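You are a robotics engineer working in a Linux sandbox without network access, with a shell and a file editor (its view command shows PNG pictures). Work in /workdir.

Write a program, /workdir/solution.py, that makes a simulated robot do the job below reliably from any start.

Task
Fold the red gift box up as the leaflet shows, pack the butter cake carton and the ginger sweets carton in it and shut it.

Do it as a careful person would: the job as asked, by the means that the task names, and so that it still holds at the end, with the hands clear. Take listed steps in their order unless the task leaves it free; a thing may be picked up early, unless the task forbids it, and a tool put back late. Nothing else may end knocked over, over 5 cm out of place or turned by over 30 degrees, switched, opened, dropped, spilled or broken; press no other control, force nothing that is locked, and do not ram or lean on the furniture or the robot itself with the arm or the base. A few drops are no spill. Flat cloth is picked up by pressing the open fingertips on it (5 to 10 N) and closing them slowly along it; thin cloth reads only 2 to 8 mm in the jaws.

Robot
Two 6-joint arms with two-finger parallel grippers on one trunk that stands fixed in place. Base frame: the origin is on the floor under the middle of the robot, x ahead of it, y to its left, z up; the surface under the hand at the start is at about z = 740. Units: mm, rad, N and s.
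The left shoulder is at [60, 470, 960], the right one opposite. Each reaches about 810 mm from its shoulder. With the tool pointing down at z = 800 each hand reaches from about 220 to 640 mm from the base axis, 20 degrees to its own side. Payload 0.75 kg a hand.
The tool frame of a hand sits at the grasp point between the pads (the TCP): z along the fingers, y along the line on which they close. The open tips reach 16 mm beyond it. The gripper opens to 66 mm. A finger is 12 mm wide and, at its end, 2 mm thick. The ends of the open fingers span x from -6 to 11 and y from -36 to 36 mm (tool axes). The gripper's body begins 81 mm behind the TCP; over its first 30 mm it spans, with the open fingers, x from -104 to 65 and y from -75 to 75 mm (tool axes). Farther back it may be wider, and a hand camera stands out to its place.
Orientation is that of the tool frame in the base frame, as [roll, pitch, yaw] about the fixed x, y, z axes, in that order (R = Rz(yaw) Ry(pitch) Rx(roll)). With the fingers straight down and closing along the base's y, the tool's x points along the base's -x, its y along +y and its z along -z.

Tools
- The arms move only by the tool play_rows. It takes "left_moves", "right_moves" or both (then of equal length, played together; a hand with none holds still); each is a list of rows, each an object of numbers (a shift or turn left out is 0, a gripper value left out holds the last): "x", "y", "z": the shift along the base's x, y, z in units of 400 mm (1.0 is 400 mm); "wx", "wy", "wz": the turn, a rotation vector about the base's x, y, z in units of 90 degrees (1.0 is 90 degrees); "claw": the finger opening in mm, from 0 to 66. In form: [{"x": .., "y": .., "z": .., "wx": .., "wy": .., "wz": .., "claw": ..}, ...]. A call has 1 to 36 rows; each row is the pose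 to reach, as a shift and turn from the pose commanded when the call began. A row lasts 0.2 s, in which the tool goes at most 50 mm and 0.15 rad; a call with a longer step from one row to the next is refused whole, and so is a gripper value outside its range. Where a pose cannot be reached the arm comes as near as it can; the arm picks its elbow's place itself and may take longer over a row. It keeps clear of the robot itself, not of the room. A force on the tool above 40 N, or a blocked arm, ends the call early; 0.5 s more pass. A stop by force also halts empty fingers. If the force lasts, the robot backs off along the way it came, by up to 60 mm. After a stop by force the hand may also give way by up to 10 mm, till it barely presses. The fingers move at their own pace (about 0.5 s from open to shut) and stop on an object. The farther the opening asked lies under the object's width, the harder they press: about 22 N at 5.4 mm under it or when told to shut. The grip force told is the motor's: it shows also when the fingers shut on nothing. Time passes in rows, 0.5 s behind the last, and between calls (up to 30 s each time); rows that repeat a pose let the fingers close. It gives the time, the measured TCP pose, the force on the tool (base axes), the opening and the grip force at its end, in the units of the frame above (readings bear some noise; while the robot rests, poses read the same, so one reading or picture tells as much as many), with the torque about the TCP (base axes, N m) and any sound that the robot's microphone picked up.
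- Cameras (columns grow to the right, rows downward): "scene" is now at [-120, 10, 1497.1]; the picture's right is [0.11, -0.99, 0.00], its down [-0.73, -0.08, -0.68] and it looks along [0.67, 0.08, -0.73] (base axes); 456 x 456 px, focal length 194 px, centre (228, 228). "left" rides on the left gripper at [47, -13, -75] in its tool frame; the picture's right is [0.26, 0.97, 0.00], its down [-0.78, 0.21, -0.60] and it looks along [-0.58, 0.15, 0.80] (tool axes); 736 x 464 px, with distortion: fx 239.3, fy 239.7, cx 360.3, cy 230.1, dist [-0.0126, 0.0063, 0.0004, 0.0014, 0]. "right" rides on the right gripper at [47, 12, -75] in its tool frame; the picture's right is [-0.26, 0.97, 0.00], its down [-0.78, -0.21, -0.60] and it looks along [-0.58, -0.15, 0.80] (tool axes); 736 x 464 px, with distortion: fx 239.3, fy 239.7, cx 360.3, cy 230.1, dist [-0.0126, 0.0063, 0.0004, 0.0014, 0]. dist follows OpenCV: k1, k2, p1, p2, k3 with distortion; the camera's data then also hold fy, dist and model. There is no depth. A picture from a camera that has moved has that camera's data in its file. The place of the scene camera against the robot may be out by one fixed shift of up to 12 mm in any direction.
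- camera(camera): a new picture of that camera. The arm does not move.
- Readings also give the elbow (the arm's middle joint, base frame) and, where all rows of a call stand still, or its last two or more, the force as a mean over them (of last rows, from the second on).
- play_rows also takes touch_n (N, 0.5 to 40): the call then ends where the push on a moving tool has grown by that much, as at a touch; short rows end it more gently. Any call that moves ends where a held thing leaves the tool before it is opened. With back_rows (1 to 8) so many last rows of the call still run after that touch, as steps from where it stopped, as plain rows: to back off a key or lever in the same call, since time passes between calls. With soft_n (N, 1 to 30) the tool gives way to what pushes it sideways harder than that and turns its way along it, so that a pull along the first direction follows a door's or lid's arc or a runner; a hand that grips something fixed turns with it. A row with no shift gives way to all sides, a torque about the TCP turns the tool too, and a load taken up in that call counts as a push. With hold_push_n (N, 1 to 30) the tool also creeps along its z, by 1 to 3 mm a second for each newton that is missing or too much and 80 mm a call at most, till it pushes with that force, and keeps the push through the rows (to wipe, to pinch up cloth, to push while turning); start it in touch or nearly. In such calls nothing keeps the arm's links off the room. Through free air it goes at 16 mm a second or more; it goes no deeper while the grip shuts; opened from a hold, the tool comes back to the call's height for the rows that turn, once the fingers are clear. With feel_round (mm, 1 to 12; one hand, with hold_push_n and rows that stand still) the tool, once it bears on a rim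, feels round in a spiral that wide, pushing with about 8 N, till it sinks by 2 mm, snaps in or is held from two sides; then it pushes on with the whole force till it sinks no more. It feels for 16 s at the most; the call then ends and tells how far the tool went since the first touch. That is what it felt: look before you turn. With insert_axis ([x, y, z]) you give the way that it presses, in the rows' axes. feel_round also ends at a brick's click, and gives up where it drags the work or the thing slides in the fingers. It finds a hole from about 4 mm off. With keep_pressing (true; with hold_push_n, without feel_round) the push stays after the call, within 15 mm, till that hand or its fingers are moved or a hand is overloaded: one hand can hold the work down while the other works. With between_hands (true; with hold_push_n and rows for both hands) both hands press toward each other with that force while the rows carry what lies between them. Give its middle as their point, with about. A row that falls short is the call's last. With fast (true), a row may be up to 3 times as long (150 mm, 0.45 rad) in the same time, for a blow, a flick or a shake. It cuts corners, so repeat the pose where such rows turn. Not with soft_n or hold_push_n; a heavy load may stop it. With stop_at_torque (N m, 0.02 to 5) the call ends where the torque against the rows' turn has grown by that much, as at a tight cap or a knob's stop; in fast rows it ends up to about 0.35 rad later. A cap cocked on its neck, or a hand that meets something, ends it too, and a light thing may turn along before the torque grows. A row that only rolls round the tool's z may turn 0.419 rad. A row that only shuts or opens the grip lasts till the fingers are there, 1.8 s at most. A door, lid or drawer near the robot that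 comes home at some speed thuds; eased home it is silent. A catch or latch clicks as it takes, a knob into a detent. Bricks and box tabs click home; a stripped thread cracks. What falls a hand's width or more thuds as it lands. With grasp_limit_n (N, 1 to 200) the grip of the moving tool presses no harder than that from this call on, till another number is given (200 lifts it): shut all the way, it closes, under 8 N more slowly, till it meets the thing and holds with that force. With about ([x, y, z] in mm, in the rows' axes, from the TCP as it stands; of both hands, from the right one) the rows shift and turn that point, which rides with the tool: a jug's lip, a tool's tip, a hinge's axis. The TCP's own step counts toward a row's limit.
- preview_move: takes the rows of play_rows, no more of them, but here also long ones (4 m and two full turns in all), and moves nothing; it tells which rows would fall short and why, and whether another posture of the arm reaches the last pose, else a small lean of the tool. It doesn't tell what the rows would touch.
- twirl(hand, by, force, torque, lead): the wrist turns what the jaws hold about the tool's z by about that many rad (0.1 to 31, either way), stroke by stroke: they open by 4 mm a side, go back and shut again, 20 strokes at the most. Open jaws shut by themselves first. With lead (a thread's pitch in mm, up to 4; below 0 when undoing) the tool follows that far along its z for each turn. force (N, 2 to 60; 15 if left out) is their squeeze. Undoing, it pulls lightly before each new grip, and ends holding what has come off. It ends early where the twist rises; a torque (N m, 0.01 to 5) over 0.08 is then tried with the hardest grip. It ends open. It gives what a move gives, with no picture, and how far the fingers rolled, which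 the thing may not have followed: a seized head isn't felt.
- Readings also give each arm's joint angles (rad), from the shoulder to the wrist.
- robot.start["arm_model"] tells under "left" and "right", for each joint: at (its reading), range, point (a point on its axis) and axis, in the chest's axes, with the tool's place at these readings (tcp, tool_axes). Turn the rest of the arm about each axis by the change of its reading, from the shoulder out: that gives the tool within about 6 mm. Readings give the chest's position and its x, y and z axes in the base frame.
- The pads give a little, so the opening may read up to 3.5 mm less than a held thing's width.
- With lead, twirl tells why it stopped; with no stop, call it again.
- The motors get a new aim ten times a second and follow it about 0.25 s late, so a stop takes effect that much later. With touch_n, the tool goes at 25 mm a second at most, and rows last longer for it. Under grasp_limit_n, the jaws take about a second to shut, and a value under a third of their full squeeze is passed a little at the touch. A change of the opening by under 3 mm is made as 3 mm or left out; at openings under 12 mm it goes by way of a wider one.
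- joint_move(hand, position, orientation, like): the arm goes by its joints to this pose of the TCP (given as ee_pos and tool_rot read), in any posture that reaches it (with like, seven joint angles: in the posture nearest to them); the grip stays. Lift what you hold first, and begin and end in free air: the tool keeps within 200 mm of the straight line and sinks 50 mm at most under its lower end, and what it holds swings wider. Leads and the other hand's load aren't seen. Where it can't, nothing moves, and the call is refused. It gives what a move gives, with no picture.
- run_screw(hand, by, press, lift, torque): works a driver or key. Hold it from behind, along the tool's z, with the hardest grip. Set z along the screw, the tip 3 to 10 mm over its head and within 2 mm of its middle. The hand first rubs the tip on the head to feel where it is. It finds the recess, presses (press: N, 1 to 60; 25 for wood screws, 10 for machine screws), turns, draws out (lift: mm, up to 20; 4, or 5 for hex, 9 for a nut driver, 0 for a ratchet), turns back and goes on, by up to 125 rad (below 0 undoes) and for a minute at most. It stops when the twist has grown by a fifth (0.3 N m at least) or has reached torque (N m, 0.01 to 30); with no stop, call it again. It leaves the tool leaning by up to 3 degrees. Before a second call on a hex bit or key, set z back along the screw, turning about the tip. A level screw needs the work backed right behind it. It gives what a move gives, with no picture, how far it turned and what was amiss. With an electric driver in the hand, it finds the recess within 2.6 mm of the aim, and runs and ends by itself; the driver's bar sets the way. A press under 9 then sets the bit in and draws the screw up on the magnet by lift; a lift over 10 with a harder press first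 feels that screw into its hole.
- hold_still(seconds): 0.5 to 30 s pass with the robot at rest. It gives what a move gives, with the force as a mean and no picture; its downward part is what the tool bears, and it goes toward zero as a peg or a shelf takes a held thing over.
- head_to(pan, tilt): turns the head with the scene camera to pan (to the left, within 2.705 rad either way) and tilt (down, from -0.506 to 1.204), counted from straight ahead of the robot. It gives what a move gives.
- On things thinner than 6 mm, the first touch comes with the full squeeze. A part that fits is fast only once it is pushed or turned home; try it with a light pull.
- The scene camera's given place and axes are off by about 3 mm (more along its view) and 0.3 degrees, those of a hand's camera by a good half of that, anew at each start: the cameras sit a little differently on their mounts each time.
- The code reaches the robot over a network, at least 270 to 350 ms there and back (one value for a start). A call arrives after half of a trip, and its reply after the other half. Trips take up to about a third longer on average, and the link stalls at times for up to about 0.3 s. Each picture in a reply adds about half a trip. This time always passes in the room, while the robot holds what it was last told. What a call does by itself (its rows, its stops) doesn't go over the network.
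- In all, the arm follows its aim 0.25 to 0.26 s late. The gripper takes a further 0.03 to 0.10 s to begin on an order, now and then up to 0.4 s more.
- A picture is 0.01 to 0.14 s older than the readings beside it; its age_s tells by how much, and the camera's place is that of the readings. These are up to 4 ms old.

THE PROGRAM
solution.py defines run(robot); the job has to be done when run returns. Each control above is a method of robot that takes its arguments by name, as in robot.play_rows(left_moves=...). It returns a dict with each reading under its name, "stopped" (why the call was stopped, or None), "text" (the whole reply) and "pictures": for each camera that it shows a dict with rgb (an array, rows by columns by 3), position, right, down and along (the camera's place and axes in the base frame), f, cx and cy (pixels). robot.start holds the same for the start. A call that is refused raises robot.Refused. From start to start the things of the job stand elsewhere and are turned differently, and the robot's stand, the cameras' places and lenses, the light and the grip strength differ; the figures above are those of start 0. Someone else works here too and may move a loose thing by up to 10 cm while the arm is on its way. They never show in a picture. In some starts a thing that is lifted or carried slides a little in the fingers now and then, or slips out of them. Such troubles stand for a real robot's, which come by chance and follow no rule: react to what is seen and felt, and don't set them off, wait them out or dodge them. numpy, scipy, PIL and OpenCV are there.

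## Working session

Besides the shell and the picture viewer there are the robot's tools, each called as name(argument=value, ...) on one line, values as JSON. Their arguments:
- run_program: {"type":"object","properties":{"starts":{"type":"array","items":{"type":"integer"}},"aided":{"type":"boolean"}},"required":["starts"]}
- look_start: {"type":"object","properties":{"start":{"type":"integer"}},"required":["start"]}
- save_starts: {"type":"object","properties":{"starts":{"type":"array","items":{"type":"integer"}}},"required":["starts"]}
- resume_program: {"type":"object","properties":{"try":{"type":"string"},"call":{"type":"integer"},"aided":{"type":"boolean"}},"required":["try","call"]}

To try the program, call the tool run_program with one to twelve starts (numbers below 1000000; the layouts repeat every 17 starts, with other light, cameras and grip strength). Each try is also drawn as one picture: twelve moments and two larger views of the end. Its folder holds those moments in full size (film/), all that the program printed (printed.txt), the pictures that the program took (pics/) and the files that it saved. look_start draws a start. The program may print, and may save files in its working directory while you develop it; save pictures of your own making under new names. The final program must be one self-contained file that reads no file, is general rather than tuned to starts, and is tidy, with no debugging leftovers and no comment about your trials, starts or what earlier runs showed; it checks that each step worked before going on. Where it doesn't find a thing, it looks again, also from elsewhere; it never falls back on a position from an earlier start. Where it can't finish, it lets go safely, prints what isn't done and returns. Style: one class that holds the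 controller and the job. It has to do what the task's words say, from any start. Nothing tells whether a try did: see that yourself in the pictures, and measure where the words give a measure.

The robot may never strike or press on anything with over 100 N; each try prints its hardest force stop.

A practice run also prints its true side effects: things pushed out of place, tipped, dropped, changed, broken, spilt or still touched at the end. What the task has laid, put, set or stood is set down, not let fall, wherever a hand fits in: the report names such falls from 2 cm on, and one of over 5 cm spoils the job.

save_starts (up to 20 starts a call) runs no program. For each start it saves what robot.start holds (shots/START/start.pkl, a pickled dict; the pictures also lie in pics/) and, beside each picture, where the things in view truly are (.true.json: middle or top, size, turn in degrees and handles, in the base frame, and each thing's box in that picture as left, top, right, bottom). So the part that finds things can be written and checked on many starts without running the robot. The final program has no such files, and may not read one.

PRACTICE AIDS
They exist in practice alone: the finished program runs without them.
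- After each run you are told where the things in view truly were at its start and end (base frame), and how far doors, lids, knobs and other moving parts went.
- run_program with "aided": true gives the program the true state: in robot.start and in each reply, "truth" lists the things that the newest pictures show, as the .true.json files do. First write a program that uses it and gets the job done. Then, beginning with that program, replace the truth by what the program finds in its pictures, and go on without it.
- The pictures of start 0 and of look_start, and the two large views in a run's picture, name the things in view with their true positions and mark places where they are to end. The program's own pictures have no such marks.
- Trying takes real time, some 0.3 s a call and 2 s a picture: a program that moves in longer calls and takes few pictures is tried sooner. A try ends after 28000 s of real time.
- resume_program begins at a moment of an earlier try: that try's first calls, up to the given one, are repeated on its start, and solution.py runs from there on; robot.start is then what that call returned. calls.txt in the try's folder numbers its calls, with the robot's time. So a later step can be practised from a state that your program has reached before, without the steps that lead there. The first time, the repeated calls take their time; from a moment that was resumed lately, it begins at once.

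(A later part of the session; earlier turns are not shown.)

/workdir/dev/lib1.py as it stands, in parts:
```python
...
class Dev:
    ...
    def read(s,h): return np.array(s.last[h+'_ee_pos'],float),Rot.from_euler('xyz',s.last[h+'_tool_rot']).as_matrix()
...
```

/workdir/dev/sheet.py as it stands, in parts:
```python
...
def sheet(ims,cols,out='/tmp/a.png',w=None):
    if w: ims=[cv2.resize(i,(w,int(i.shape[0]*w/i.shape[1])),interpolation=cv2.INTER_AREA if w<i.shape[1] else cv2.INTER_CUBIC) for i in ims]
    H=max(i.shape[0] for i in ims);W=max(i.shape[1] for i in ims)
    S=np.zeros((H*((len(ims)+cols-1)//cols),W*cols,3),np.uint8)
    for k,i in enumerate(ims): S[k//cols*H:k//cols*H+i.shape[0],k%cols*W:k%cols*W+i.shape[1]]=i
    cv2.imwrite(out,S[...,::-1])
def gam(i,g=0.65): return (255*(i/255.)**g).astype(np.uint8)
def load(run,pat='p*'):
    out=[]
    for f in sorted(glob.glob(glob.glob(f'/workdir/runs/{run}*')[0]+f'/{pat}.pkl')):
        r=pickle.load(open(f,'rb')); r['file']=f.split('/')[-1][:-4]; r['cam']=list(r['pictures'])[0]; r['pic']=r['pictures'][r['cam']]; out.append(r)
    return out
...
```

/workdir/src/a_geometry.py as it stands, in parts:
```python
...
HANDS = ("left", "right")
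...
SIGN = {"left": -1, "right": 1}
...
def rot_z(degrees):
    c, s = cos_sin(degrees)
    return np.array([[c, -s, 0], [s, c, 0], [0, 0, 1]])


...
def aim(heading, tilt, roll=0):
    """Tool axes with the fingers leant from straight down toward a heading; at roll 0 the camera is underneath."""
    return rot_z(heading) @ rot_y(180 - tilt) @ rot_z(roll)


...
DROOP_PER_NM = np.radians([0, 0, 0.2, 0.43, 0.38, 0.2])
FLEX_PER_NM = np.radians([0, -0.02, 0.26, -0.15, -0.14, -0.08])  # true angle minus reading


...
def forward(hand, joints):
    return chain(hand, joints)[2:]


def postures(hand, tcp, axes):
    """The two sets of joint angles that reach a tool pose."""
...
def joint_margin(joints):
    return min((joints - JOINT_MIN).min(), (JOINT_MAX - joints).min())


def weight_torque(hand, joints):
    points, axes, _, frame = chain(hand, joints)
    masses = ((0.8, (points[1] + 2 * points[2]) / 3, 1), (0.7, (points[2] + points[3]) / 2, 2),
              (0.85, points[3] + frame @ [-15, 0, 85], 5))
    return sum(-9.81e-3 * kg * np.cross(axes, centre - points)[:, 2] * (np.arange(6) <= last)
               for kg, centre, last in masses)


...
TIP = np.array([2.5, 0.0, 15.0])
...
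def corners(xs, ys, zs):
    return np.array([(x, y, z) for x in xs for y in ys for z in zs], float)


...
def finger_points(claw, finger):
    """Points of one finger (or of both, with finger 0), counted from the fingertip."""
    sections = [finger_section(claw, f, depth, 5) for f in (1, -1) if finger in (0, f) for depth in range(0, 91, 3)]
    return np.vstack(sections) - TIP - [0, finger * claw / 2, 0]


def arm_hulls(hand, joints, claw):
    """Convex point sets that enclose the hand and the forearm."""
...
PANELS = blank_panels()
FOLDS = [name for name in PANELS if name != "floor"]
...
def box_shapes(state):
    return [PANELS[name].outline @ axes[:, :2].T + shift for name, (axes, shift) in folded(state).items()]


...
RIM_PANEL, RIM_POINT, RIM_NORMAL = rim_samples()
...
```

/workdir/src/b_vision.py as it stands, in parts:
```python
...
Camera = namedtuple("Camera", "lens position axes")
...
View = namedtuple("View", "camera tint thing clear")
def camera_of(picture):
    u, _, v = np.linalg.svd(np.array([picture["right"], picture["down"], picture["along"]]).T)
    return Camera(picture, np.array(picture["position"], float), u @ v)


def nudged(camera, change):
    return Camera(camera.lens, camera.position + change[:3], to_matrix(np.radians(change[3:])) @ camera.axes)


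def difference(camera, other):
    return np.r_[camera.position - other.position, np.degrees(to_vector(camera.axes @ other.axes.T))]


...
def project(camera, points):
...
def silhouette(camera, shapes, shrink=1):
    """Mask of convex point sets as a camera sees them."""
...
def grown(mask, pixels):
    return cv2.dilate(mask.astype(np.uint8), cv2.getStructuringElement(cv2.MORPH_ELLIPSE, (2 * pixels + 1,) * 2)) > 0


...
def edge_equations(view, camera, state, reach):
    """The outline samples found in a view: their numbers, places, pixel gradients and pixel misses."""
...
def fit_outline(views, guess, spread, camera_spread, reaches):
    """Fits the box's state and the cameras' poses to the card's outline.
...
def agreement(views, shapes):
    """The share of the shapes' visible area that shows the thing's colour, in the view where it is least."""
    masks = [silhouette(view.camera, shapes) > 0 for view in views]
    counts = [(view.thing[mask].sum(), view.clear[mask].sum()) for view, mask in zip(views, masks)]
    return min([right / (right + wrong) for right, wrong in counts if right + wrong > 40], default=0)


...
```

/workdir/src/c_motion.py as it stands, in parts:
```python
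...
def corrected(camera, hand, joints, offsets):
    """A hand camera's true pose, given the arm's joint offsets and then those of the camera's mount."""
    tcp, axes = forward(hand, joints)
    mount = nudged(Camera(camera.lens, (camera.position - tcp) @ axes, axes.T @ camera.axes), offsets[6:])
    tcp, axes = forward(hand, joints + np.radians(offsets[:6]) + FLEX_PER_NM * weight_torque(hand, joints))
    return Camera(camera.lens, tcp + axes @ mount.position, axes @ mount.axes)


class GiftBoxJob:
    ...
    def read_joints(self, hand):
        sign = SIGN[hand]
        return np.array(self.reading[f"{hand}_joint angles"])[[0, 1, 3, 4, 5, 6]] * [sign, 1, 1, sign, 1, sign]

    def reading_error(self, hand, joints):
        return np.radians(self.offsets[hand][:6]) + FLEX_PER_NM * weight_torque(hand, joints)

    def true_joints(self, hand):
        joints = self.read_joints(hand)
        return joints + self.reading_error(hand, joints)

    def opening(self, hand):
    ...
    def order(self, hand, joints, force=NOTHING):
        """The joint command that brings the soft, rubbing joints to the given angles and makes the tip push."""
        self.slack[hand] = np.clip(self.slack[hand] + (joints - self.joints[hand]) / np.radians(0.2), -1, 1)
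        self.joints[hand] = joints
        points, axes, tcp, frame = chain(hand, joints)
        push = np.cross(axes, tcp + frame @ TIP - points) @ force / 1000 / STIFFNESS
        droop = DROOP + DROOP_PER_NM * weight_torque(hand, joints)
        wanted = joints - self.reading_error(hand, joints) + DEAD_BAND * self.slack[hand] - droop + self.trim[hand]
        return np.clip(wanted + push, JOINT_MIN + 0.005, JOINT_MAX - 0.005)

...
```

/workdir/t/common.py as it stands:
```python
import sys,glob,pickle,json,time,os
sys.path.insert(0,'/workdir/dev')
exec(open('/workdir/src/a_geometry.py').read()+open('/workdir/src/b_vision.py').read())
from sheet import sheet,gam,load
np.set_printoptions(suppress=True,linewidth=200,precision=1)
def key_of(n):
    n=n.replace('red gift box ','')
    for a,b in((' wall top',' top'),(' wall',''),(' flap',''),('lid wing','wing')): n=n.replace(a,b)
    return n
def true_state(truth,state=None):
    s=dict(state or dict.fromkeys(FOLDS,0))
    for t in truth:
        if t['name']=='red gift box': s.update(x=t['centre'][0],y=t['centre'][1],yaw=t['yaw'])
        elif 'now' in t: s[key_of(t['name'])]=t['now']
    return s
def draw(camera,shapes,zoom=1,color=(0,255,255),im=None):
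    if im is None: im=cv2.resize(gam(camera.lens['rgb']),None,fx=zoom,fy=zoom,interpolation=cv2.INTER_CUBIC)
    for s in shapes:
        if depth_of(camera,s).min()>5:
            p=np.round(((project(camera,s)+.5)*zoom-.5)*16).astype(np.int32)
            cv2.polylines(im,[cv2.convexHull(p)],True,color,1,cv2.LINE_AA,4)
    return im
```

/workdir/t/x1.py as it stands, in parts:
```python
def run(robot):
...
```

run_program(starts=[7,0,2], aided=true)

```text
start 7: the program crashed; ended at 217 s after 158 calls; force stops 0; side effects: none; picture: runs/065_start7/film.png
truly, at the start (base frame, mm): red gift box middle [339.0, 1.0, 741.0], turned -92.0 degrees; butter cake carton middle [371.0, 411.0, 750.0], turned -48.0 degrees; red gift box inside top [343.0, 1.0, 743.0], turned -92.0 degrees; ginger sweets carton middle [403.0, -257.0, 749.0], turned -180.0 degrees; red gift box right outer wall middle [334.0, -124.0, 741.0], turned to -0.0 degrees (shut 90.0, open 0.0); red gift box right wall top middle [333.0, -158.0, 741.0], turned to 0.0 degrees (shut 90.0, open 0.0); red gift box right back ear middle [421.0, -117.0, 741.0], turned to 0.0 degrees (shut 90.0, open 0.0); red gift box right front ear middle [248.0, -110.0, 741.0], turned to -0.0 degrees (shut 90.0, open 0.0); red gift box right inner wall middle [331.0, -193.0, 741.0], turned to 0.0 degrees (shut 90.0, open 0.0); red gift box back wall middle [427.0, -2.0, 741.0], turned to -0.0 degrees (shut 90.0, open 0.0); red gift box front wall middle [251.0, 5.0, 741.0], turned to 0.0 degrees (shut 90.0, open 0.0); red gift box left outer wall middle [344.0, 126.0, 741.0], turned to -0.0 degrees (shut 90.0, open 0.0); red gift box left wall top middle [345.0, 161.0, 741.0], turned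 to 0.0 degrees (shut 90.0, open 0.0); red gift box left inner wall middle [346.0, 195.0, 741.0], turned to 0.0 degrees (shut 90.0, open 0.0); red gift box left front ear middle [257.0, 120.0, 741.0], turned to -0.0 degrees (shut 90.0, open 0.0); red gift box right lid wing middle [510.0, -111.0, 741.0], turned to 0.0 degrees (shut 90.0, open 0.0)
truly, at the end (base frame, mm): red gift box middle [343.0, -3.0, 742.0], turned -92.0 degrees; butter cake carton middle [371.0, 411.0, 750.0], turned -48.0 degrees; red gift box inside top [347.0, -3.0, 743.0], turned -92.0 degrees; ginger sweets carton middle [403.0, -257.0, 749.0], turned -180.0 degrees; red gift box front wall middle [255.0, 0.0, 742.0], turned to 0.0 degrees (shut 90.0, open 0.0); red gift box right front ear middle [253.0, -115.0, 742.0], turned to 0.0 degrees (shut 90.0, open 0.0); red gift box right outer wall middle [339.0, -128.0, 742.0], turned to 0.0 degrees (shut 90.0, open 0.0); red gift box left front ear middle [260.0, 115.0, 742.0], turned to 0.0 degrees (shut 90.0, open 0.0); red gift box back wall middle [431.0, -6.0, 742.0], turned to -0.0 degrees (shut 90.0, open 0.0); red gift box left outer wall middle [347.0, 122.0, 742.0], turned to 0.0 degrees (shut 90.0, open 0.0); red gift box right wall top middle [338.0, -163.0, 742.0], turned to 0.0 degrees (shut 90.0, open 0.0); red gift box right back ear middle [426.0, -121.0, 742.0], turned to 0.0 degrees (shut 90.0, open 0.0); red gift box left wall top middle [348.0, 157.0, 742.0], turned to -0.1 degrees (shut 90.0, open 0.0); red gift box right inner wall middle [337.0, -197.0, 742.0], turned to 0.0 degrees (shut 90.0, open 0.0); red gift box left back ear middle [434.0, 109.0, 742.0], turned to 0.0 degrees (shut 90.0, open 0.0); red gift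 box left inner wall middle [350.0, 191.0, 742.0], turned to 0.1 degrees (shut 90.0, open 0.0)
truly, parts that move: red gift box right outer wall turns from 90 (shut) to 0 (open) degrees: -0 at the start, -0 to -0 on the way, 0 at the end; red gift box right wall top turns from 90 (shut) to 0 (open) degrees: 0 at the start, 0 to 0 on the way, 0 at the end; red gift box right back ear turns from 90 (shut) to 0 (open) degrees: 0 at the start, 0 to 0 on the way, 0 at the end; red gift box right front ear turns from 90 (shut) to 0 (open) degrees: -0 at the start, -0 to -0 on the way, 0 at the end; red gift box right inner wall turns from 90 (shut) to 0 (open) degrees: 0 at the start, 0 to 0 on the way, 0 at the end; red gift box back wall turns from 90 (shut) to 0 (open) degrees: -0 at the start, -0 to -0 on the way, -0 at the end; red gift box front wall turns from 90 (shut) to 0 (open) degrees: 0 at the start, 0 to 0 on the way, 0 at the end; red gift box left outer wall turns from 90 (shut) to 0 (open) degrees: -0 at the start, -0 to -0 on the way, 0 at the end
Traceback (most recent call last):
  File "solution.py", line 723, in run
    j.swing(h,q); t=j.reading['time']; r.camera(camera=h); log(r.calls,t,np.degrees(j.true_joints(h)-q))
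    ~~~~~~~^^^^^
  File "solution.py", line 622, in swing
    self.swing(hand, middle, splits - 1)
    ~~~~~~~~~~^^^^^^^^^^^^^^^^^^^^^^^^^^
  File "solution.py", line 622, in swing
    self.swing(hand, middle, splits - 1)
    ~~~~~~~~~~^^^^^^^^^^^^^^^^^^^^^^^^^^
  File "solution.py", line 623, in swing
    self.swing(hand, target, splits - 1)
    ~~~~~~~~~~^^^^^^^^^^^^^^^^^^^^^^^^^^
  File "solution.py", line 636, in swing
    raise RuntimeError(f"the {hand} arm did not get through")
RuntimeError: the right arm did not get through

start 0: the program ran to its end; ended at 345 s after 225 calls; force stops 0; side effects: none; picture: runs/065_start0/film.png
truly, at the start (base frame, mm): red gift box middle [357.0, -31.0, 741.0], turned -112.0 degrees; butter cake carton middle [430.0, 350.0, 750.0], turned -140.0 degrees; red gift box inside top [361.0, -33.0, 743.0], turned -112.0 degrees; ginger sweets carton middle [431.0, -326.0, 749.0], turned 28.0 degrees; red gift box left front ear middle [319.0, 108.0, 741.0], turned to -0.0 degrees (shut 90.0, open 0.0); red gift box left outer wall middle [403.0, 85.0, 741.0], turned to -0.0 degrees (shut 90.0, open 0.0); red gift box left wall top middle [416.0, 118.0, 741.0], turned to 0.0 degrees (shut 90.0, open 0.0); red gift box left inner wall middle [428.0, 149.0, 741.0], turned to 0.0 degrees (shut 90.0, open 0.0); red gift box front wall middle [275.0, 1.0, 741.0], turned to 0.0 degrees (shut 90.0, open 0.0); red gift box right outer wall middle [311.0, -147.0, 741.0], turned to -0.0 degrees (shut 90.0, open 0.0); red gift box right wall top middle [298.0, -180.0, 741.0], turned to 0.0 degrees (shut 90.0, open 0.0); red gift box right back ear middle [395.0, -170.0, 741.0], turned to 0.0 degrees (shut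 90.0, open 0.0); red gift box right inner wall middle [285.0, -212.0, 741.0], turned to 0.0 degrees (shut 90.0, open 0.0); red gift box left back ear middle [480.0, 44.0, 741.0], turned to 0.0 degrees (shut 90.0, open 0.0); red gift box right front ear middle [234.0, -106.0, 741.0], turned to -0.0 degrees (shut 90.0, open 0.0); red gift box back wall middle [439.0, -64.0, 741.0], turned to -0.0 degrees (shut 90.0, open 0.0)
truly, at the end (base frame, mm): red gift box middle [363.0, -37.0, 741.0], turned -112.0 degrees; butter cake carton middle [430.0, 350.0, 750.0], turned -140.0 degrees; red gift box inside top [367.0, -38.0, 743.0], turned -112.0 degrees; ginger sweets carton middle [431.0, -326.0, 749.0], turned 28.0 degrees; red gift box right back ear middle [401.0, -176.0, 742.0], turned to 0.0 degrees (shut 90.0, open 0.0); red gift box right inner wall middle [292.0, -217.0, 742.0], turned to -0.0 degrees (shut 90.0, open 0.0); red gift box right lid wing middle [487.0, -199.0, 742.0], turned to 0.0 degrees (shut 90.0, open 0.0); red gift box right wall top middle [304.0, -186.0, 742.0], turned to 0.0 degrees (shut 90.0, open 0.0); red gift box left inner wall middle [434.0, 144.0, 742.0], turned to -0.0 degrees (shut 90.0, open 0.0); red gift box right outer wall middle [317.0, -153.0, 742.0], turned to 0.0 degrees (shut 90.0, open 0.0); red gift box left wall top middle [422.0, 112.0, 742.0], turned to -0.0 degrees (shut 90.0, open 0.0); red gift box left front ear middle [324.0, 102.0, 742.0], turned to 0.0 degrees (shut 90.0, open 0.0); red gift box left outer wall middle [409.0, 79.0, 742.0], turned to 0.0 degrees (shut 90.0, open 0.0); red gift box back wall middle [445.0, -69.0, 742.0], turned to 0.0 degrees (shut 90.0, open 0.0); red gift box right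 front ear middle [240.0, -112.0, 742.0], turned to 0.0 degrees (shut 90.0, open 0.0); red gift box lid middle [525.0, -101.0, 741.0], turned to -0.0 degrees (shut 90.0, open 0.0)
truly, parts that move: red gift box left front ear turns from 90 (shut) to 0 (open) degrees: -0 at the start, -0 to -0 on the way, 0 at the end; red gift box left outer wall turns from 90 (shut) to 0 (open) degrees: -0 at the start, -0 to -0 on the way, 0 at the end; red gift box left wall top turns from 90 (shut) to 0 (open) degrees: 0 at the start, 0 to 0 on the way, -0 at the end; red gift box left inner wall turns from 90 (shut) to 0 (open) degrees: 0 at the start, 0 to 0 on the way, -0 at the end; red gift box front wall turns from 90 (shut) to 0 (open) degrees: 0 at the start, 0 to 0 on the way, 0 at the end; red gift box right outer wall turns from 90 (shut) to 0 (open) degrees: -0 at the start, -0 to -0 on the way, 0 at the end; red gift box right wall top turns from 90 (shut) to 0 (open) degrees: 0 at the start, 0 to 0 on the way, 0 at the end; red gift box right back ear turns from 90 (shut) to 0 (open) degrees: 0 at the start, 0 to 0 on the way, 0 at the end

start 2: the program crashed; ended at 258 s after 173 calls; force stops 0; side effects: none; picture: runs/065_start2/film.png
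truly, at the start (base frame, mm): red gift box middle [328.0, -98.0, 741.0], turned -78.0 degrees; butter cake carton middle [383.0, 240.0, 750.0], turned -178.0 degrees; red gift box inside top [332.0, -97.0, 743.0], turned -78.0 degrees; ginger sweets carton middle [348.0, -381.0, 749.0], turned 39.0 degrees; red gift box left back ear middle [389.0, 32.0, 741.0], turned to 0.0 degrees (shut 90.0, open 0.0); red gift box left wall top middle [295.0, 58.0, 741.0], turned to 0.0 degrees (shut 90.0, open 0.0); red gift box left outer wall middle [302.0, 24.0, 741.0], turned to -0.0 degrees (shut 90.0, open 0.0); red gift box left inner wall middle [287.0, 91.0, 741.0], turned to 0.0 degrees (shut 90.0, open 0.0); red gift box right inner wall middle [369.0, -288.0, 741.0], turned to 0.0 degrees (shut 90.0, open 0.0); red gift box left lid wing middle [477.0, 41.0, 741.0], turned to 0.0 degrees (shut 90.0, open 0.0); red gift box right wall top middle [362.0, -255.0, 741.0], turned to 0.0 degrees (shut 90.0, open 0.0); red gift box left front ear middle [219.0, -4.0, 741.0], turned to -0.0 degrees (shut 90.0, open 0.0); red gift box back wall middle [414.0, -80.0, 741.0], turned to -0.0 degrees (shut 90.0, open 0.0); red gift box right outer wall middle [355.0, -221.0, 741.0], turned to -0.0 degrees (shut 90.0, open 0.0); red gift box right back ear middle [437.0, -192.0, 741.0], turned to 0.0 degrees (shut 90.0, open 0.0); red gift box lid middle [499.0, -62.0, 741.0], turned to -0.0 degrees (shut 90.0, open 0.0)
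truly, at the end (base frame, mm): red gift box middle [334.0, -109.0, 742.0], turned -78.0 degrees; butter cake carton middle [383.0, 240.0, 750.0], turned -178.0 degrees; red gift box inside top [338.0, -108.0, 743.0], turned -78.0 degrees; ginger sweets carton middle [348.0, -381.0, 749.0], turned 39.0 degrees; red gift box front wall middle [249.0, -128.0, 742.0], turned to 0.0 degrees (shut 90.0, open 0.0); red gift box right front ear middle [274.0, -240.0, 742.0], turned to 0.0 degrees (shut 90.0, open 0.0); red gift box right outer wall middle [361.0, -231.0, 742.0], turned to 0.0 degrees (shut 90.0, open 0.0); red gift box back wall middle [420.0, -90.0, 742.0], turned to -0.0 degrees (shut 90.0, open 0.0); red gift box left front ear middle [225.0, -15.0, 742.0], turned to 0.0 degrees (shut 90.0, open 0.0); red gift box left outer wall middle [307.0, 13.0, 742.0], turned to 0.0 degrees (shut 90.0, open 0.0); red gift box right wall top middle [369.0, -265.0, 742.0], turned to 0.0 degrees (shut 90.0, open 0.0); red gift box right back ear middle [444.0, -202.0, 742.0], turned to 0.0 degrees (shut 90.0, open 0.0); red gift box left wall top middle [300.0, 47.0, 742.0], turned to -0.2 degrees (shut 90.0, open 0.0); red gift box left back ear middle [394.0, 22.0, 742.0], turned to 0.0 degrees (shut 90.0, open 0.0); red gift box right inner wall middle [376.0, -298.0, 742.0], turned to 0.0 degrees (shut 90.0, open 0.0); red gift box left inner wall middle [292.0, 81.0, 742.0], turned to 0.2 degrees (shut 90.0, open 0.0)
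truly, parts that move: red gift box left back ear turns from 90 (shut) to 0 (open) degrees: 0 at the start, 0 to 0 on the way, 0 at the end; red gift box left wall top turns from 90 (shut) to 0 (open) degrees: 0 at the start, -0.3 to 0 on the way, -0.2 at the end; red gift box left outer wall turns from 90 (shut) to 0 (open) degrees: -0 at the start, -0 to -0 on the way, 0 at the end; red gift box left inner wall turns from 90 (shut) to 0 (open) degrees: 0 at the start, 0 to 0.4 on the way, 0.2 at the end; red gift box right inner wall turns from 90 (shut) to 0 (open) degrees: 0 at the start, 0 to 0 on the way, 0 at the end; red gift box left lid wing turns from 90 (shut) to 0 (open) degrees: 0 at the start, 0 to 0 on the way, 0 at the end; red gift box right wall top turns from 90 (shut) to 0 (open) degrees: 0 at the start, 0 to 0 on the way, 0 at the end; red gift box left front ear turns from 90 (shut) to 0 (open) degrees: -0 at the start, -0 to -0 on the way, 0 at the end
Traceback (most recent call last):
  File "solution.py", line 723, in run
    j.swing(h,q); t=j.reading['time']; r.camera(camera=h); log(r.calls,t,np.degrees(j.true_joints(h)-q))
    ~~~~~~~^^^^^
  File "solution.py", line 623, in swing
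    self.swing(hand, target, splits - 1)
    ~~~~~~~~~~^^^^^^^^^^^^^^^^^^^^^^^^^^
  File "solution.py", line 622, in swing
    self.swing(hand, middle, splits - 1)
    ~~~~~~~~~~^^^^^^^^^^^^^^^^^^^^^^^^^^
  File "solution.py", line 622, in swing
    self.swing(hand, middle, splits - 1)
    ~~~~~~~~~~^^^^^^^^^^^^^^^^^^^^^^^^^^
  File "solution.py", line 636, in swing
    raise RuntimeError(f"the {hand} arm did not get through")
RuntimeError: the right arm did not get through
```

```bash
cd /workdir; grep -h -E '!!|REFUSED' runs/065*/log.txt | cut -c1-250 | head; sed -n '1,8p;21,34p' runs/065_start0/log.txt; sed -n '5,7p' runs/065_start0/calls.txt | cut -c1-150; tail -2 runs/065_start7/calls.txt | cut -c1-400
```

```text
173 REFUSED joint_move it found no way there; nothing moved
158 REFUSED joint_move it found no way there; nothing moved
1 run TRAVEL left x=357 y=-31 yaw=-112
8 14.2 [-0.1  0.3 -0.4 -0.   0.2  0. ]
10 16.4 [-0.   0.4  0.   0.1 -0.1  0.1]
12 18.8 [ 0.1  0.3 -0.2 -0.1  0.2 -0. ]
15 22.7 [ 0.   0.1  0.   0.4  0.3 -0.2]
17 24.9 [ 0.1  0.4  0.  -0.4  0.2  0.5]
19 27.0 [ 0.   0.5 -0.2 -0.2 -0.2  0.1]
22 31.1 [-0.1  0.5 -0.3 -0.7  0.3  0.5]
55 72.8 [-0.   0.7 -0.1 -0.1 -0.1 -0.2]
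64 87.8 [-0.   0.6 -0.1 -0.1  0.1  0.2]
73 102.3 [ 0.1  0.8 -0.2 -0.1 -0.2  0.4]
80 travel L -58,0,109 e2,0,-1 F-10,-8,1 c0 | 
81 run L -60,-4,18 e0,-4,-2 F2,1,5 c0 | 
82 run L -61,-4,11 e-1,-4,-3 F-2,-1,5 c0 | 
83 run L -61,-4,5 e-1,-4,-3 F-5,-3,3 c0 | 
84 run L -61,-4,4 e-1,-4,2 F-10,-8,12 c0 | 
85 run L -58,-2,3 e2,-2,7 F-11,-8,15 c0 | x=360 y=-35
86 run L -58,-2,106 e2,-2,-4 F-1,1,-6 c0 | 
89 run L -61,-1,19 e-1,-1,-1 F-6,-6,6 c0 | 
90 run L -61,0,13 e-1,0,-1 F-6,-6,5 c0 | 
91 run L -60,0,7 e0,0,-1 F-5,-7,6 c0 | 
92 run L -59,2,5 e1,2,3 F-6,-7,9 c0 | 
5 8.4 s camera
6 11.4 s joint_move
7 14.2 s joint_move
156 215.0 s camera
157 216.9 s joint_move
```

```bash
cd /workdir/t; sed -i "s#open('/workdir/src/b_vision.py').read())#open('/workdir/src/b_vision.py').read()+open('/workdir/src/c_motion.py').read())#" common.py; cat >> common.py <<'E'
def rj(last,h): s=SIGN[h]; return np.array(last[h+'_joint angles'])[[0,1,3,4,5,6]]*[s,1,1,s,1,s]
def view_of(r,off,make=card_view):
    h=r['cam']; raw=camera_of(r['pic']); cam=nudged(raw,off[h]) if h=='scene' else corrected(raw,h,rj(r['last'],h),off[h])
    hulls=sum((arm_hulls(k,rj(r['last'],k)+np.radians(off[k][:6])+FLEX_PER_NM*weight_torque(k,rj(r['last'],k)),r['last'][k+'_gripper_width']) for k in HANDS),[])
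    return make(cam,grown(silhouette(cam,hulls),1 if h=='scene' else 4))
E
cat > t2.py <<'E'
from common import *
out={}; ims=[]
for run in('065_start0','065_start2','065_start7'):
    L=load(run); off={'left':np.zeros(12),'right':np.zeros(12),'scene':np.zeros(6)}; S=[]; t0=time.time()
    for r in L:
        v=view_of(r,off); st={k:v for k,v in r['true'].items() if k!='tilt'}; st.update(dict.fromkeys(FOLDS,0))
        _,(c,),I=fit_outline([v],st,{},(20,3),(36,24,16,10,6,4,3,3))
        u,p,g,m=edge_equations(v,c,st,3); raw=camera_of(r['pic'])
        S.append(dict(h=r['cam'],q=None if r['cam']=='scene' else rj(r['last'],r['cam']),raw=raw[1:],fit=c[1:],I=I,st=st,u=u,p=p,g=g,m=m,ag=agreement([v._replace(camera=c)],box_shapes(st))))
        if run[-1]=='0' and len(S) in(2,10,30,45):
            im=gam(r['pic']['rgb']); im[~v.thing&~v.clear]//=2; im[~v.thing&~v.clear,2]+=90
            for x,y in project(c,p): cv2.circle(im,(int(x),int(y)),2,(0,255,255),-1)
            ims.append(im)
    print(run,round(time.time()-t0),[(len(s['u']),round(float(1.48*np.median(abs(s['m']))),2),round(float(s['ag']),2)) for s in S[:6]],'min ag',np.sort([s['ag'] for s in S])[:4].round(3).tolist()); out[run]=S
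pickle.dump(out,open('/tmp/sight.pkl','wb')); sheet(ims,2,w=600)
E
python3 t2.py
```

```text
065_start0 3 [(327, 0.16, 0.97), (282, 0.18, 0.98), (223, 0.25, 1.0), (73, 0.26, 1.0), (92, 0.21, 0.99), (90, 0.38, 0.99)] min ag [0.97, 0.971, 0.984, 0.985]
065_start2 3 [(314, 0.2, 0.96), (314, 0.2, 0.99), (114, 0.14, 0.99), (117, 0.21, 0.99), (128, 0.33, 1.0), (154, 0.11, 0.99)] min ag [0.96, 0.981, 0.985, 0.987]
065_start7 3 [(330, 0.15, 0.98), (296, 0.2, 0.99), (88, 0.31, 1.0), (115, 0.15, 1.0), (106, 0.33, 0.99), (103, 0.24, 0.99)] min ag [0.978, 0.979, 0.982, 0.985]
```

View /tmp/a.png

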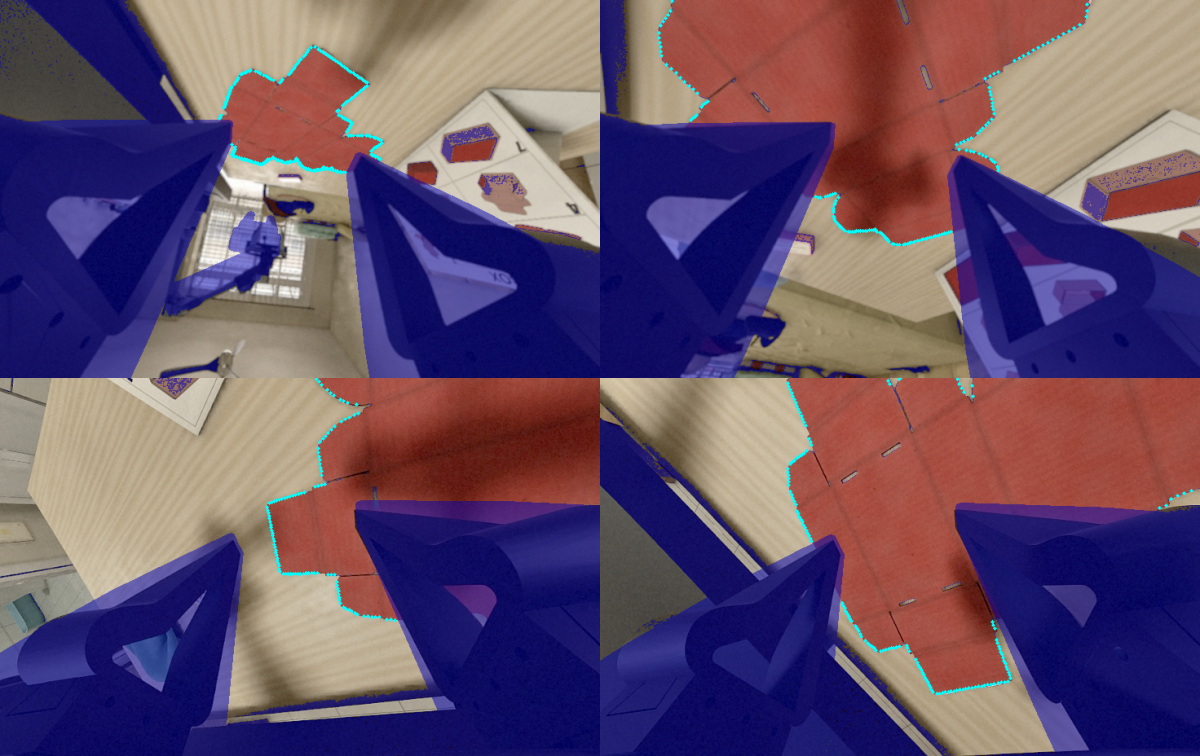

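```bash
cd /workdir/t; cat > t3.py <<'E'
from common import *
np.set_printoptions(precision=2)
D=pickle.load(open('/tmp/sight.pkl','rb'))
for run,S in D.items():
  for h in HANDS:
    A=[s for s in S if s['h']==h]
    for s in A:
        s['G']=weight_torque(h,s['q']); t,R=forward(h,s['q']); s['mount']=Camera(None,(s['raw'][0]-t)@R,R.T@s['raw'][1])
        s['W']=np.linalg.cholesky(np.linalg.inv(np.linalg.inv(s['I'])+np.diag([.3]*3+[.05]*3)**2)).T
    def tq(x,q): return q+np.radians(x[:6]+x[16:22]*weight_torque(h,q)+x[22:28]*(q-[0,.5,1.5,0,.8,0]))
    def res(x,raw=False):
        o=[]
        for s in A:
            m=nudged(s['mount'],x[6:12]); t,R=forward(h,s['q']+np.radians(x[:6]+x[16:22]*s['G']+x[22:28]*(s['q']-[0,.5,1.5,0,.8,0]))); c0=np.array([s['st']['x'],s['st']['y'],740]); Z=rot_z(x[15])
            d=difference(Camera(None,Z@(t+R@m.position-c0)+c0+x[12:15],Z@R@m.axes),Camera(None,*s['fit'])); o.append(d if raw else s['W']@d)
        return np.concatenate(o)
    T=[pickle.load(open(f,'rb')) for f in sorted(glob.glob(f'../runs/{run}/t*.pkl'))]; T=[t for t in T if t['h']==h]
    for name,sz,sg,sl in(('const',.01,.001,.001),('sag',.01,.5,.001),('sag+z',5,.5,.001),('+lin',5,.5,.5)):
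        sig=np.r_[[2]*6,[1.5]*3,[.17]*3,3,3,sz,1,[sg]*6,[sl]*6]
        r=least_squares(lambda x:np.r_[res(x),x/sig],np.zeros(28),x_scale=sig,loss='soft_l1'); x=r.x
        z=[]
        for t in T:
            if t['e']>5: p,R=forward(h,tq(x,rj(t['last'],h))); z.append(((finger_points(0,0)+TIP)@R.T+p)[:,2].min()-743)
        print(run[-1],h[0],name,'rms %.2f'%res(x).std(),*((x[:12],x[12:16],x[17:22],x[22:] if sl>.1 else '') if name in('sag+z',) else ()),np.round(z,1))
E
python3 t3.py
```

```text
0 l const rms 0.70 [-0.3  0.   0.6  0.   0.5]
0 l sag rms 0.63 [0.1 0.8 1.4 0.5 1. ]
0 l sag+z rms 0.56 [-0.36  0.18  0.07  1.92  0.42  1.69 -1.5  -0.64  1.45 -0.01 -0.3   0.02] [ 2.   -3.16  2.73 -0.55] [-0.01  0.1   0.2   0.01 -0.24]  [-1.9 -1.4 -0.8 -1.5 -1. ]
0 l +lin rms 0.49 [-2.2 -1.8 -1.2 -1.9 -1.4]
0 r const rms 0.88 [0.7 0.4 1.3 1.6 0.9]
0 r sag rms 0.67 [1.1 1.  2.  2.  1.4]
0 r sag+z rms 0.65 [-0.57 -0.45 -0.08  1.59  0.12 -0.75  2.85  1.72 -2.06 -0.05 -0.02 -0.01] [ 0.72 -0.02 -1.    0.53] [ 0.03  0.11 -0.15  0.07  0.57]  [1.6 1.7 2.6 2.5 1.9]
0 r +lin rms 0.53 [0.8 0.9 1.8 1.6 1. ]
2 l const rms 0.72 [0.7 4.3 1.1 1.  0.1]
2 l sag rms 0.70 [0.9 4.7 1.4 1.3 0.4]
2 l sag+z rms 0.69 [ 0.73 -0.29 -0.13 -1.73  0.89  0.22  2.42 -1.36 -1.49  0.03 -0.12  0.01] [ 0.84 -0.7  -1.   -0.41] [ 0.    0.08  0.   -0.    0.03]  [1.6 5.5 2.2 2.  1.1]
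2 l +lin rms 0.63 [1.  4.8 1.5 1.3 0.3]
2 r const rms 0.65 []
2 r sag rms 0.52 []
2 r sag+z rms 0.52 [-0.66 -0.48  0.3   1.57 -0.33 -2.38 -2.35  0.12  2.71  0.07 -0.15 -0.02] [ 0.26  0.53  0.2  -0.26] [ 0.02  0.08 -0.02 -0.02 -0.11]  []
2 r +lin rms 0.43 []
7 l const rms 0.65 [-0.2  0.1  0.6  0.5  0.9]
7 l sag rms 0.59 [-0.2  0.4  0.9  0.5  0.9]
7 l sag+z rms 0.58 [-0.38  0.12 -0.02  1.61 -0.07 -1.49 -0.8  -0.67 -2.74 -0.06  0.07  0.  ] [ 0.82 -2.4   0.9   0.22] [ 0.01  0.05  0.04 -0.    0.03]  [-0.8 -0.3  0.2 -0.1  0.3]
7 l +lin rms 0.55 [-1.3 -1.  -0.5 -0.7 -0.3]
7 r const rms 0.94 []
7 r sag rms 0.85 []
7 r sag+z rms 0.84 [ 0.54 -0.2  -0.67 -0.04 -1.18 -0.2   1.01  0.95  0.08 -0.17  0.06 -0.01] [-1.17 -0.56 -1.46 -0.64] [ 0.02  0.08  0.21 -0.24  0.08]  []
7 r +lin rms 0.78 []
```

```bash
cd /workdir; python3 - <<'E'
import re
def sub(f,a,b):
    s=open(f).read(); assert a in s,(f,a); open(f,'w').write(s.replace(a,b))
sub('src/a_geometry.py',"FLEX_PER_NM = np.radians([0, -0.02, 0.26, -0.15, -0.14, -0.08])  # true angle minus reading\n","")
sub('src/c_motion.py',"np.radians(offsets[:6]) + FLEX_PER_NM * weight_torque(hand, joints))","np.radians(offsets[:6]))")
sub('src/c_motion.py','''    def reading_error(self, hand, joints):
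        return np.radians(self.offsets[hand][:6]) + FLEX_PER_NM * weight_torque(hand, joints)

    def true_joints(self, hand):
        joints = self.read_joints(hand)
        return joints + self.reading_error(hand, joints)
''','''    def true_joints(self, hand):
        return self.read_joints(hand) + np.radians(self.offsets[hand][:6])
''')
sub('src/c_motion.py',"joints - self.reading_error(hand, joints) + DEAD","joints - np.radians(self.offsets[hand][:6]) + DEAD")
sub('t/common.py',"+FLEX_PER_NM*weight_torque(k,rj(r['last'],k))","")
E
cat > t/ed.py <<'E'
def sub(f,a,b,n=1):
    import glob; f=glob.glob(f'/workdir/src/{f}_*.py')[0] if len(f)==1 else f
    s=open(f).read(); assert s.count(a)>=1 and (n==0 or s.count(a)==n),(f,s.count(a),a[:70]); open(f,'w').write(s.replace(a,b))
E
cd t; cat > t4.py <<'E'
from common import *
D=pickle.load(open('/tmp/sight.pkl','rb')); acc={}
names=list(PANELS)
for S in D.values():
  for s in S:
    if s['h']=='scene': continue
    k=(s['g']*(RIM_NORMAL[s['u']]@rot_z(s['st']['yaw']).T)).sum(1)
    for u,a,m in zip(s['u'],k,s['m']):
        if a>.8: acc.setdefault((names[RIM_PANEL[u]].replace('left ','').replace('right ',''),round(abs(RIM_NORMAL[u,0]),2),round(RIM_NORMAL[u,1],2)),[]).append(m/a)
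print([(k[0],float(k[1]),float(k[2]),round(float(np.median(v)),1)) for k,v in acc.items() if len(v)>20 and abs(np.median(v))>.25])
lens=load('065_start0','p*left')[0]['pic']; h='left'; s=[s for s in D['065_start0'] if s['h']==h][0]; t,R=forward(h,s['q']); mount=Camera(lens,(s['raw'][0]-t)@R,R.T@s['raw'][1])
def cam_at(q): t,R=forward(h,q); return Camera(lens,t+R@mount.position,R@mount.axes)
B=rot_z(-90); c=np.array([380,0,740.]); Q=lambda p,o:postures(h,c+B@p-B@aim(*o)@TIP,B@aim(*o))[0]
rng=np.random.default_rng(0); C=[]; LAY=[dict(x=330,y=-100,yaw=-80),dict(x=400,y=-140,yaw=-120),dict(x=310,y=180,yaw=-65)]
hid=grown(silhouette(cam_at(s['q']),arm_hulls(h,s['q'],66)),4); plat=corners((-200,173),(-500,500),(760,833))
while len(C)<500:
    o=(rng.choice(range(-60,121,15)),rng.choice(range(0,71,10)),rng.choice(range(-195,61,15))); p=np.array([rng.choice(range(-300,21,20)),rng.choice(range(-100,81,20)),rng.choice([80,110,140,190])])
    if not C: o=(0,40,0); p=np.array([-290,0,190])
    q=Q(p,o)
    if joint_margin(q)<.2 or not .3<q[4]<1.7: continue
    P=np.vstack(arm_hulls(h,q,66))
    if P[:,2].min()<795 or P[:,0].max()>510 or ((P[:,0]<225)&(P[:,2]<885)).any() or P[:,1].min()<-130: continue
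    cam=cam_at(q); Hs=[]; hh=hid|(silhouette(cam,[plat])>0)
    for st in LAY:
        m=silhouette(cam,box_shapes(st))>0; v=View(cam,m*1.,m&~hh,~m&~hh); I=fit_outline([v],st,{},(50,10),(3,))[2]
        J=np.array([difference(corrected(cam,h,q,e*.01),cam)/.01 for e in np.eye(12)]+[[1,0,0,0,0,0],[0,1,0,0,0,0]]).T
        Hs.append(J.T@np.linalg.inv(np.linalg.inv(I)+np.diag([.3]*3+[.05]*3)**2)@J)
    C.append((p,o,q,np.array(Hs)))
W=[Q(np.array(p),o) for p,o in(([-223,0,0],(0,14,-90)),([-40,-120,0],(90,14,-90)),([-110,40,20],(-25,50,-90)),([-78,0,70],(0,75,0)),([-80,-20,24],(0,-10,-90)),([0,0,20],(0,0,0)),([-50,20,3],(73,5,180)),([-55,95,200],(0,90,-150)),([-100,70,140],(0,90,-15)))]
tip=lambda q:forward(h,q)[0]+forward(h,q)[1]@TIP
G=np.vstack([np.c_[np.array([(tip(q+np.radians(e*.01))-tip(q))/.01 for e in np.eye(6)]).T,np.zeros((3,6)),np.eye(3)[:,:2]] for q in W])
H0=np.diag(1/np.r_[[2]*6,[1.8]*3,[.17]*3,5,5]**2); val=lambda S:np.sqrt(np.mean([np.trace(G@np.linalg.solve(H,G.T)) for H in H0+sum(C[i][3] for i in S)])/len(W))
for n in(4,6,8):
    S=[0]
    while len(S)<n: S.append(min(range(len(C)),key=lambda i:val(S+[i])))
    for k in list(range(1,n))*2: S[k]=min(range(len(C)),key=lambda i:val(S[:k]+S[k+1:]+[i])+9*(i in S[:k]+S[k+1:]))
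    print(n,round(val(S),2))
    if n>4:
        for i in S: print(C[i][0],np.array(C[i][1]),np.degrees(C[i][2]).round())
E
python3 t4.py
```

```text
[('front ear', 0.07, -1.0, 0.3), ('outer', 0.0, -1.0, 1.0), ('lid', 1.0, -0.0, 0.4), ('outer', 0.0, 1.0, 1.0), ('outer', 1.0, -0.0, 0.9), ('wing', 0.1, -1.0, 0.4)]
4 0.71
6 0.53
[-290    0  190] [ 0 40  0] [ -8.   2. 121. -47.  61. 107.]
[-60  60 110] [-30   0  15] [-47.  48.  51.  -0.  80.  88.]
[ -20 -100  140] [90 40  0] [ -79.   29.   91.   46.   61. -103.]
[-20 -20 190] [ -30   70 -180] [-34.  38.  84. -75.  76. -61.]
[-20  60 140] [ 105   70 -105] [-70.  51.  68.  75.  76. 138.]
[-300  -80  190] [  15   70 -120] [  8.  -3. 153. -86.  69.  28.]
8 0.44
[-290    0  190] [ 0 40  0] [ -8.   2. 121. -47.  61. 107.]
[-60  60 110] [-30   0  15] [-47.  48.  51.  -0.  80.  88.]
[ -20 -100  140] [90 40  0] [ -79.   29.   91.   46.   61. -103.]
[-100  -80  110] [ -45   70 -105] [-31.  42.  96. -66.  85.  34.]
[-100  -20   80] [ 120   30 -105] [-64.  35.  89.  34.  63. 143.]
[-280 -100  190] [  30   50 -135] [-18. -28. 157. -74.  32. -34.]
[  0  80 110] [ 105   60 -165] [-67.  58.  55.  64.  72.  89.]
[-20 -20 190] [ -30   70 -180] [-34.  38.  84. -75.  76. -61.]
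```

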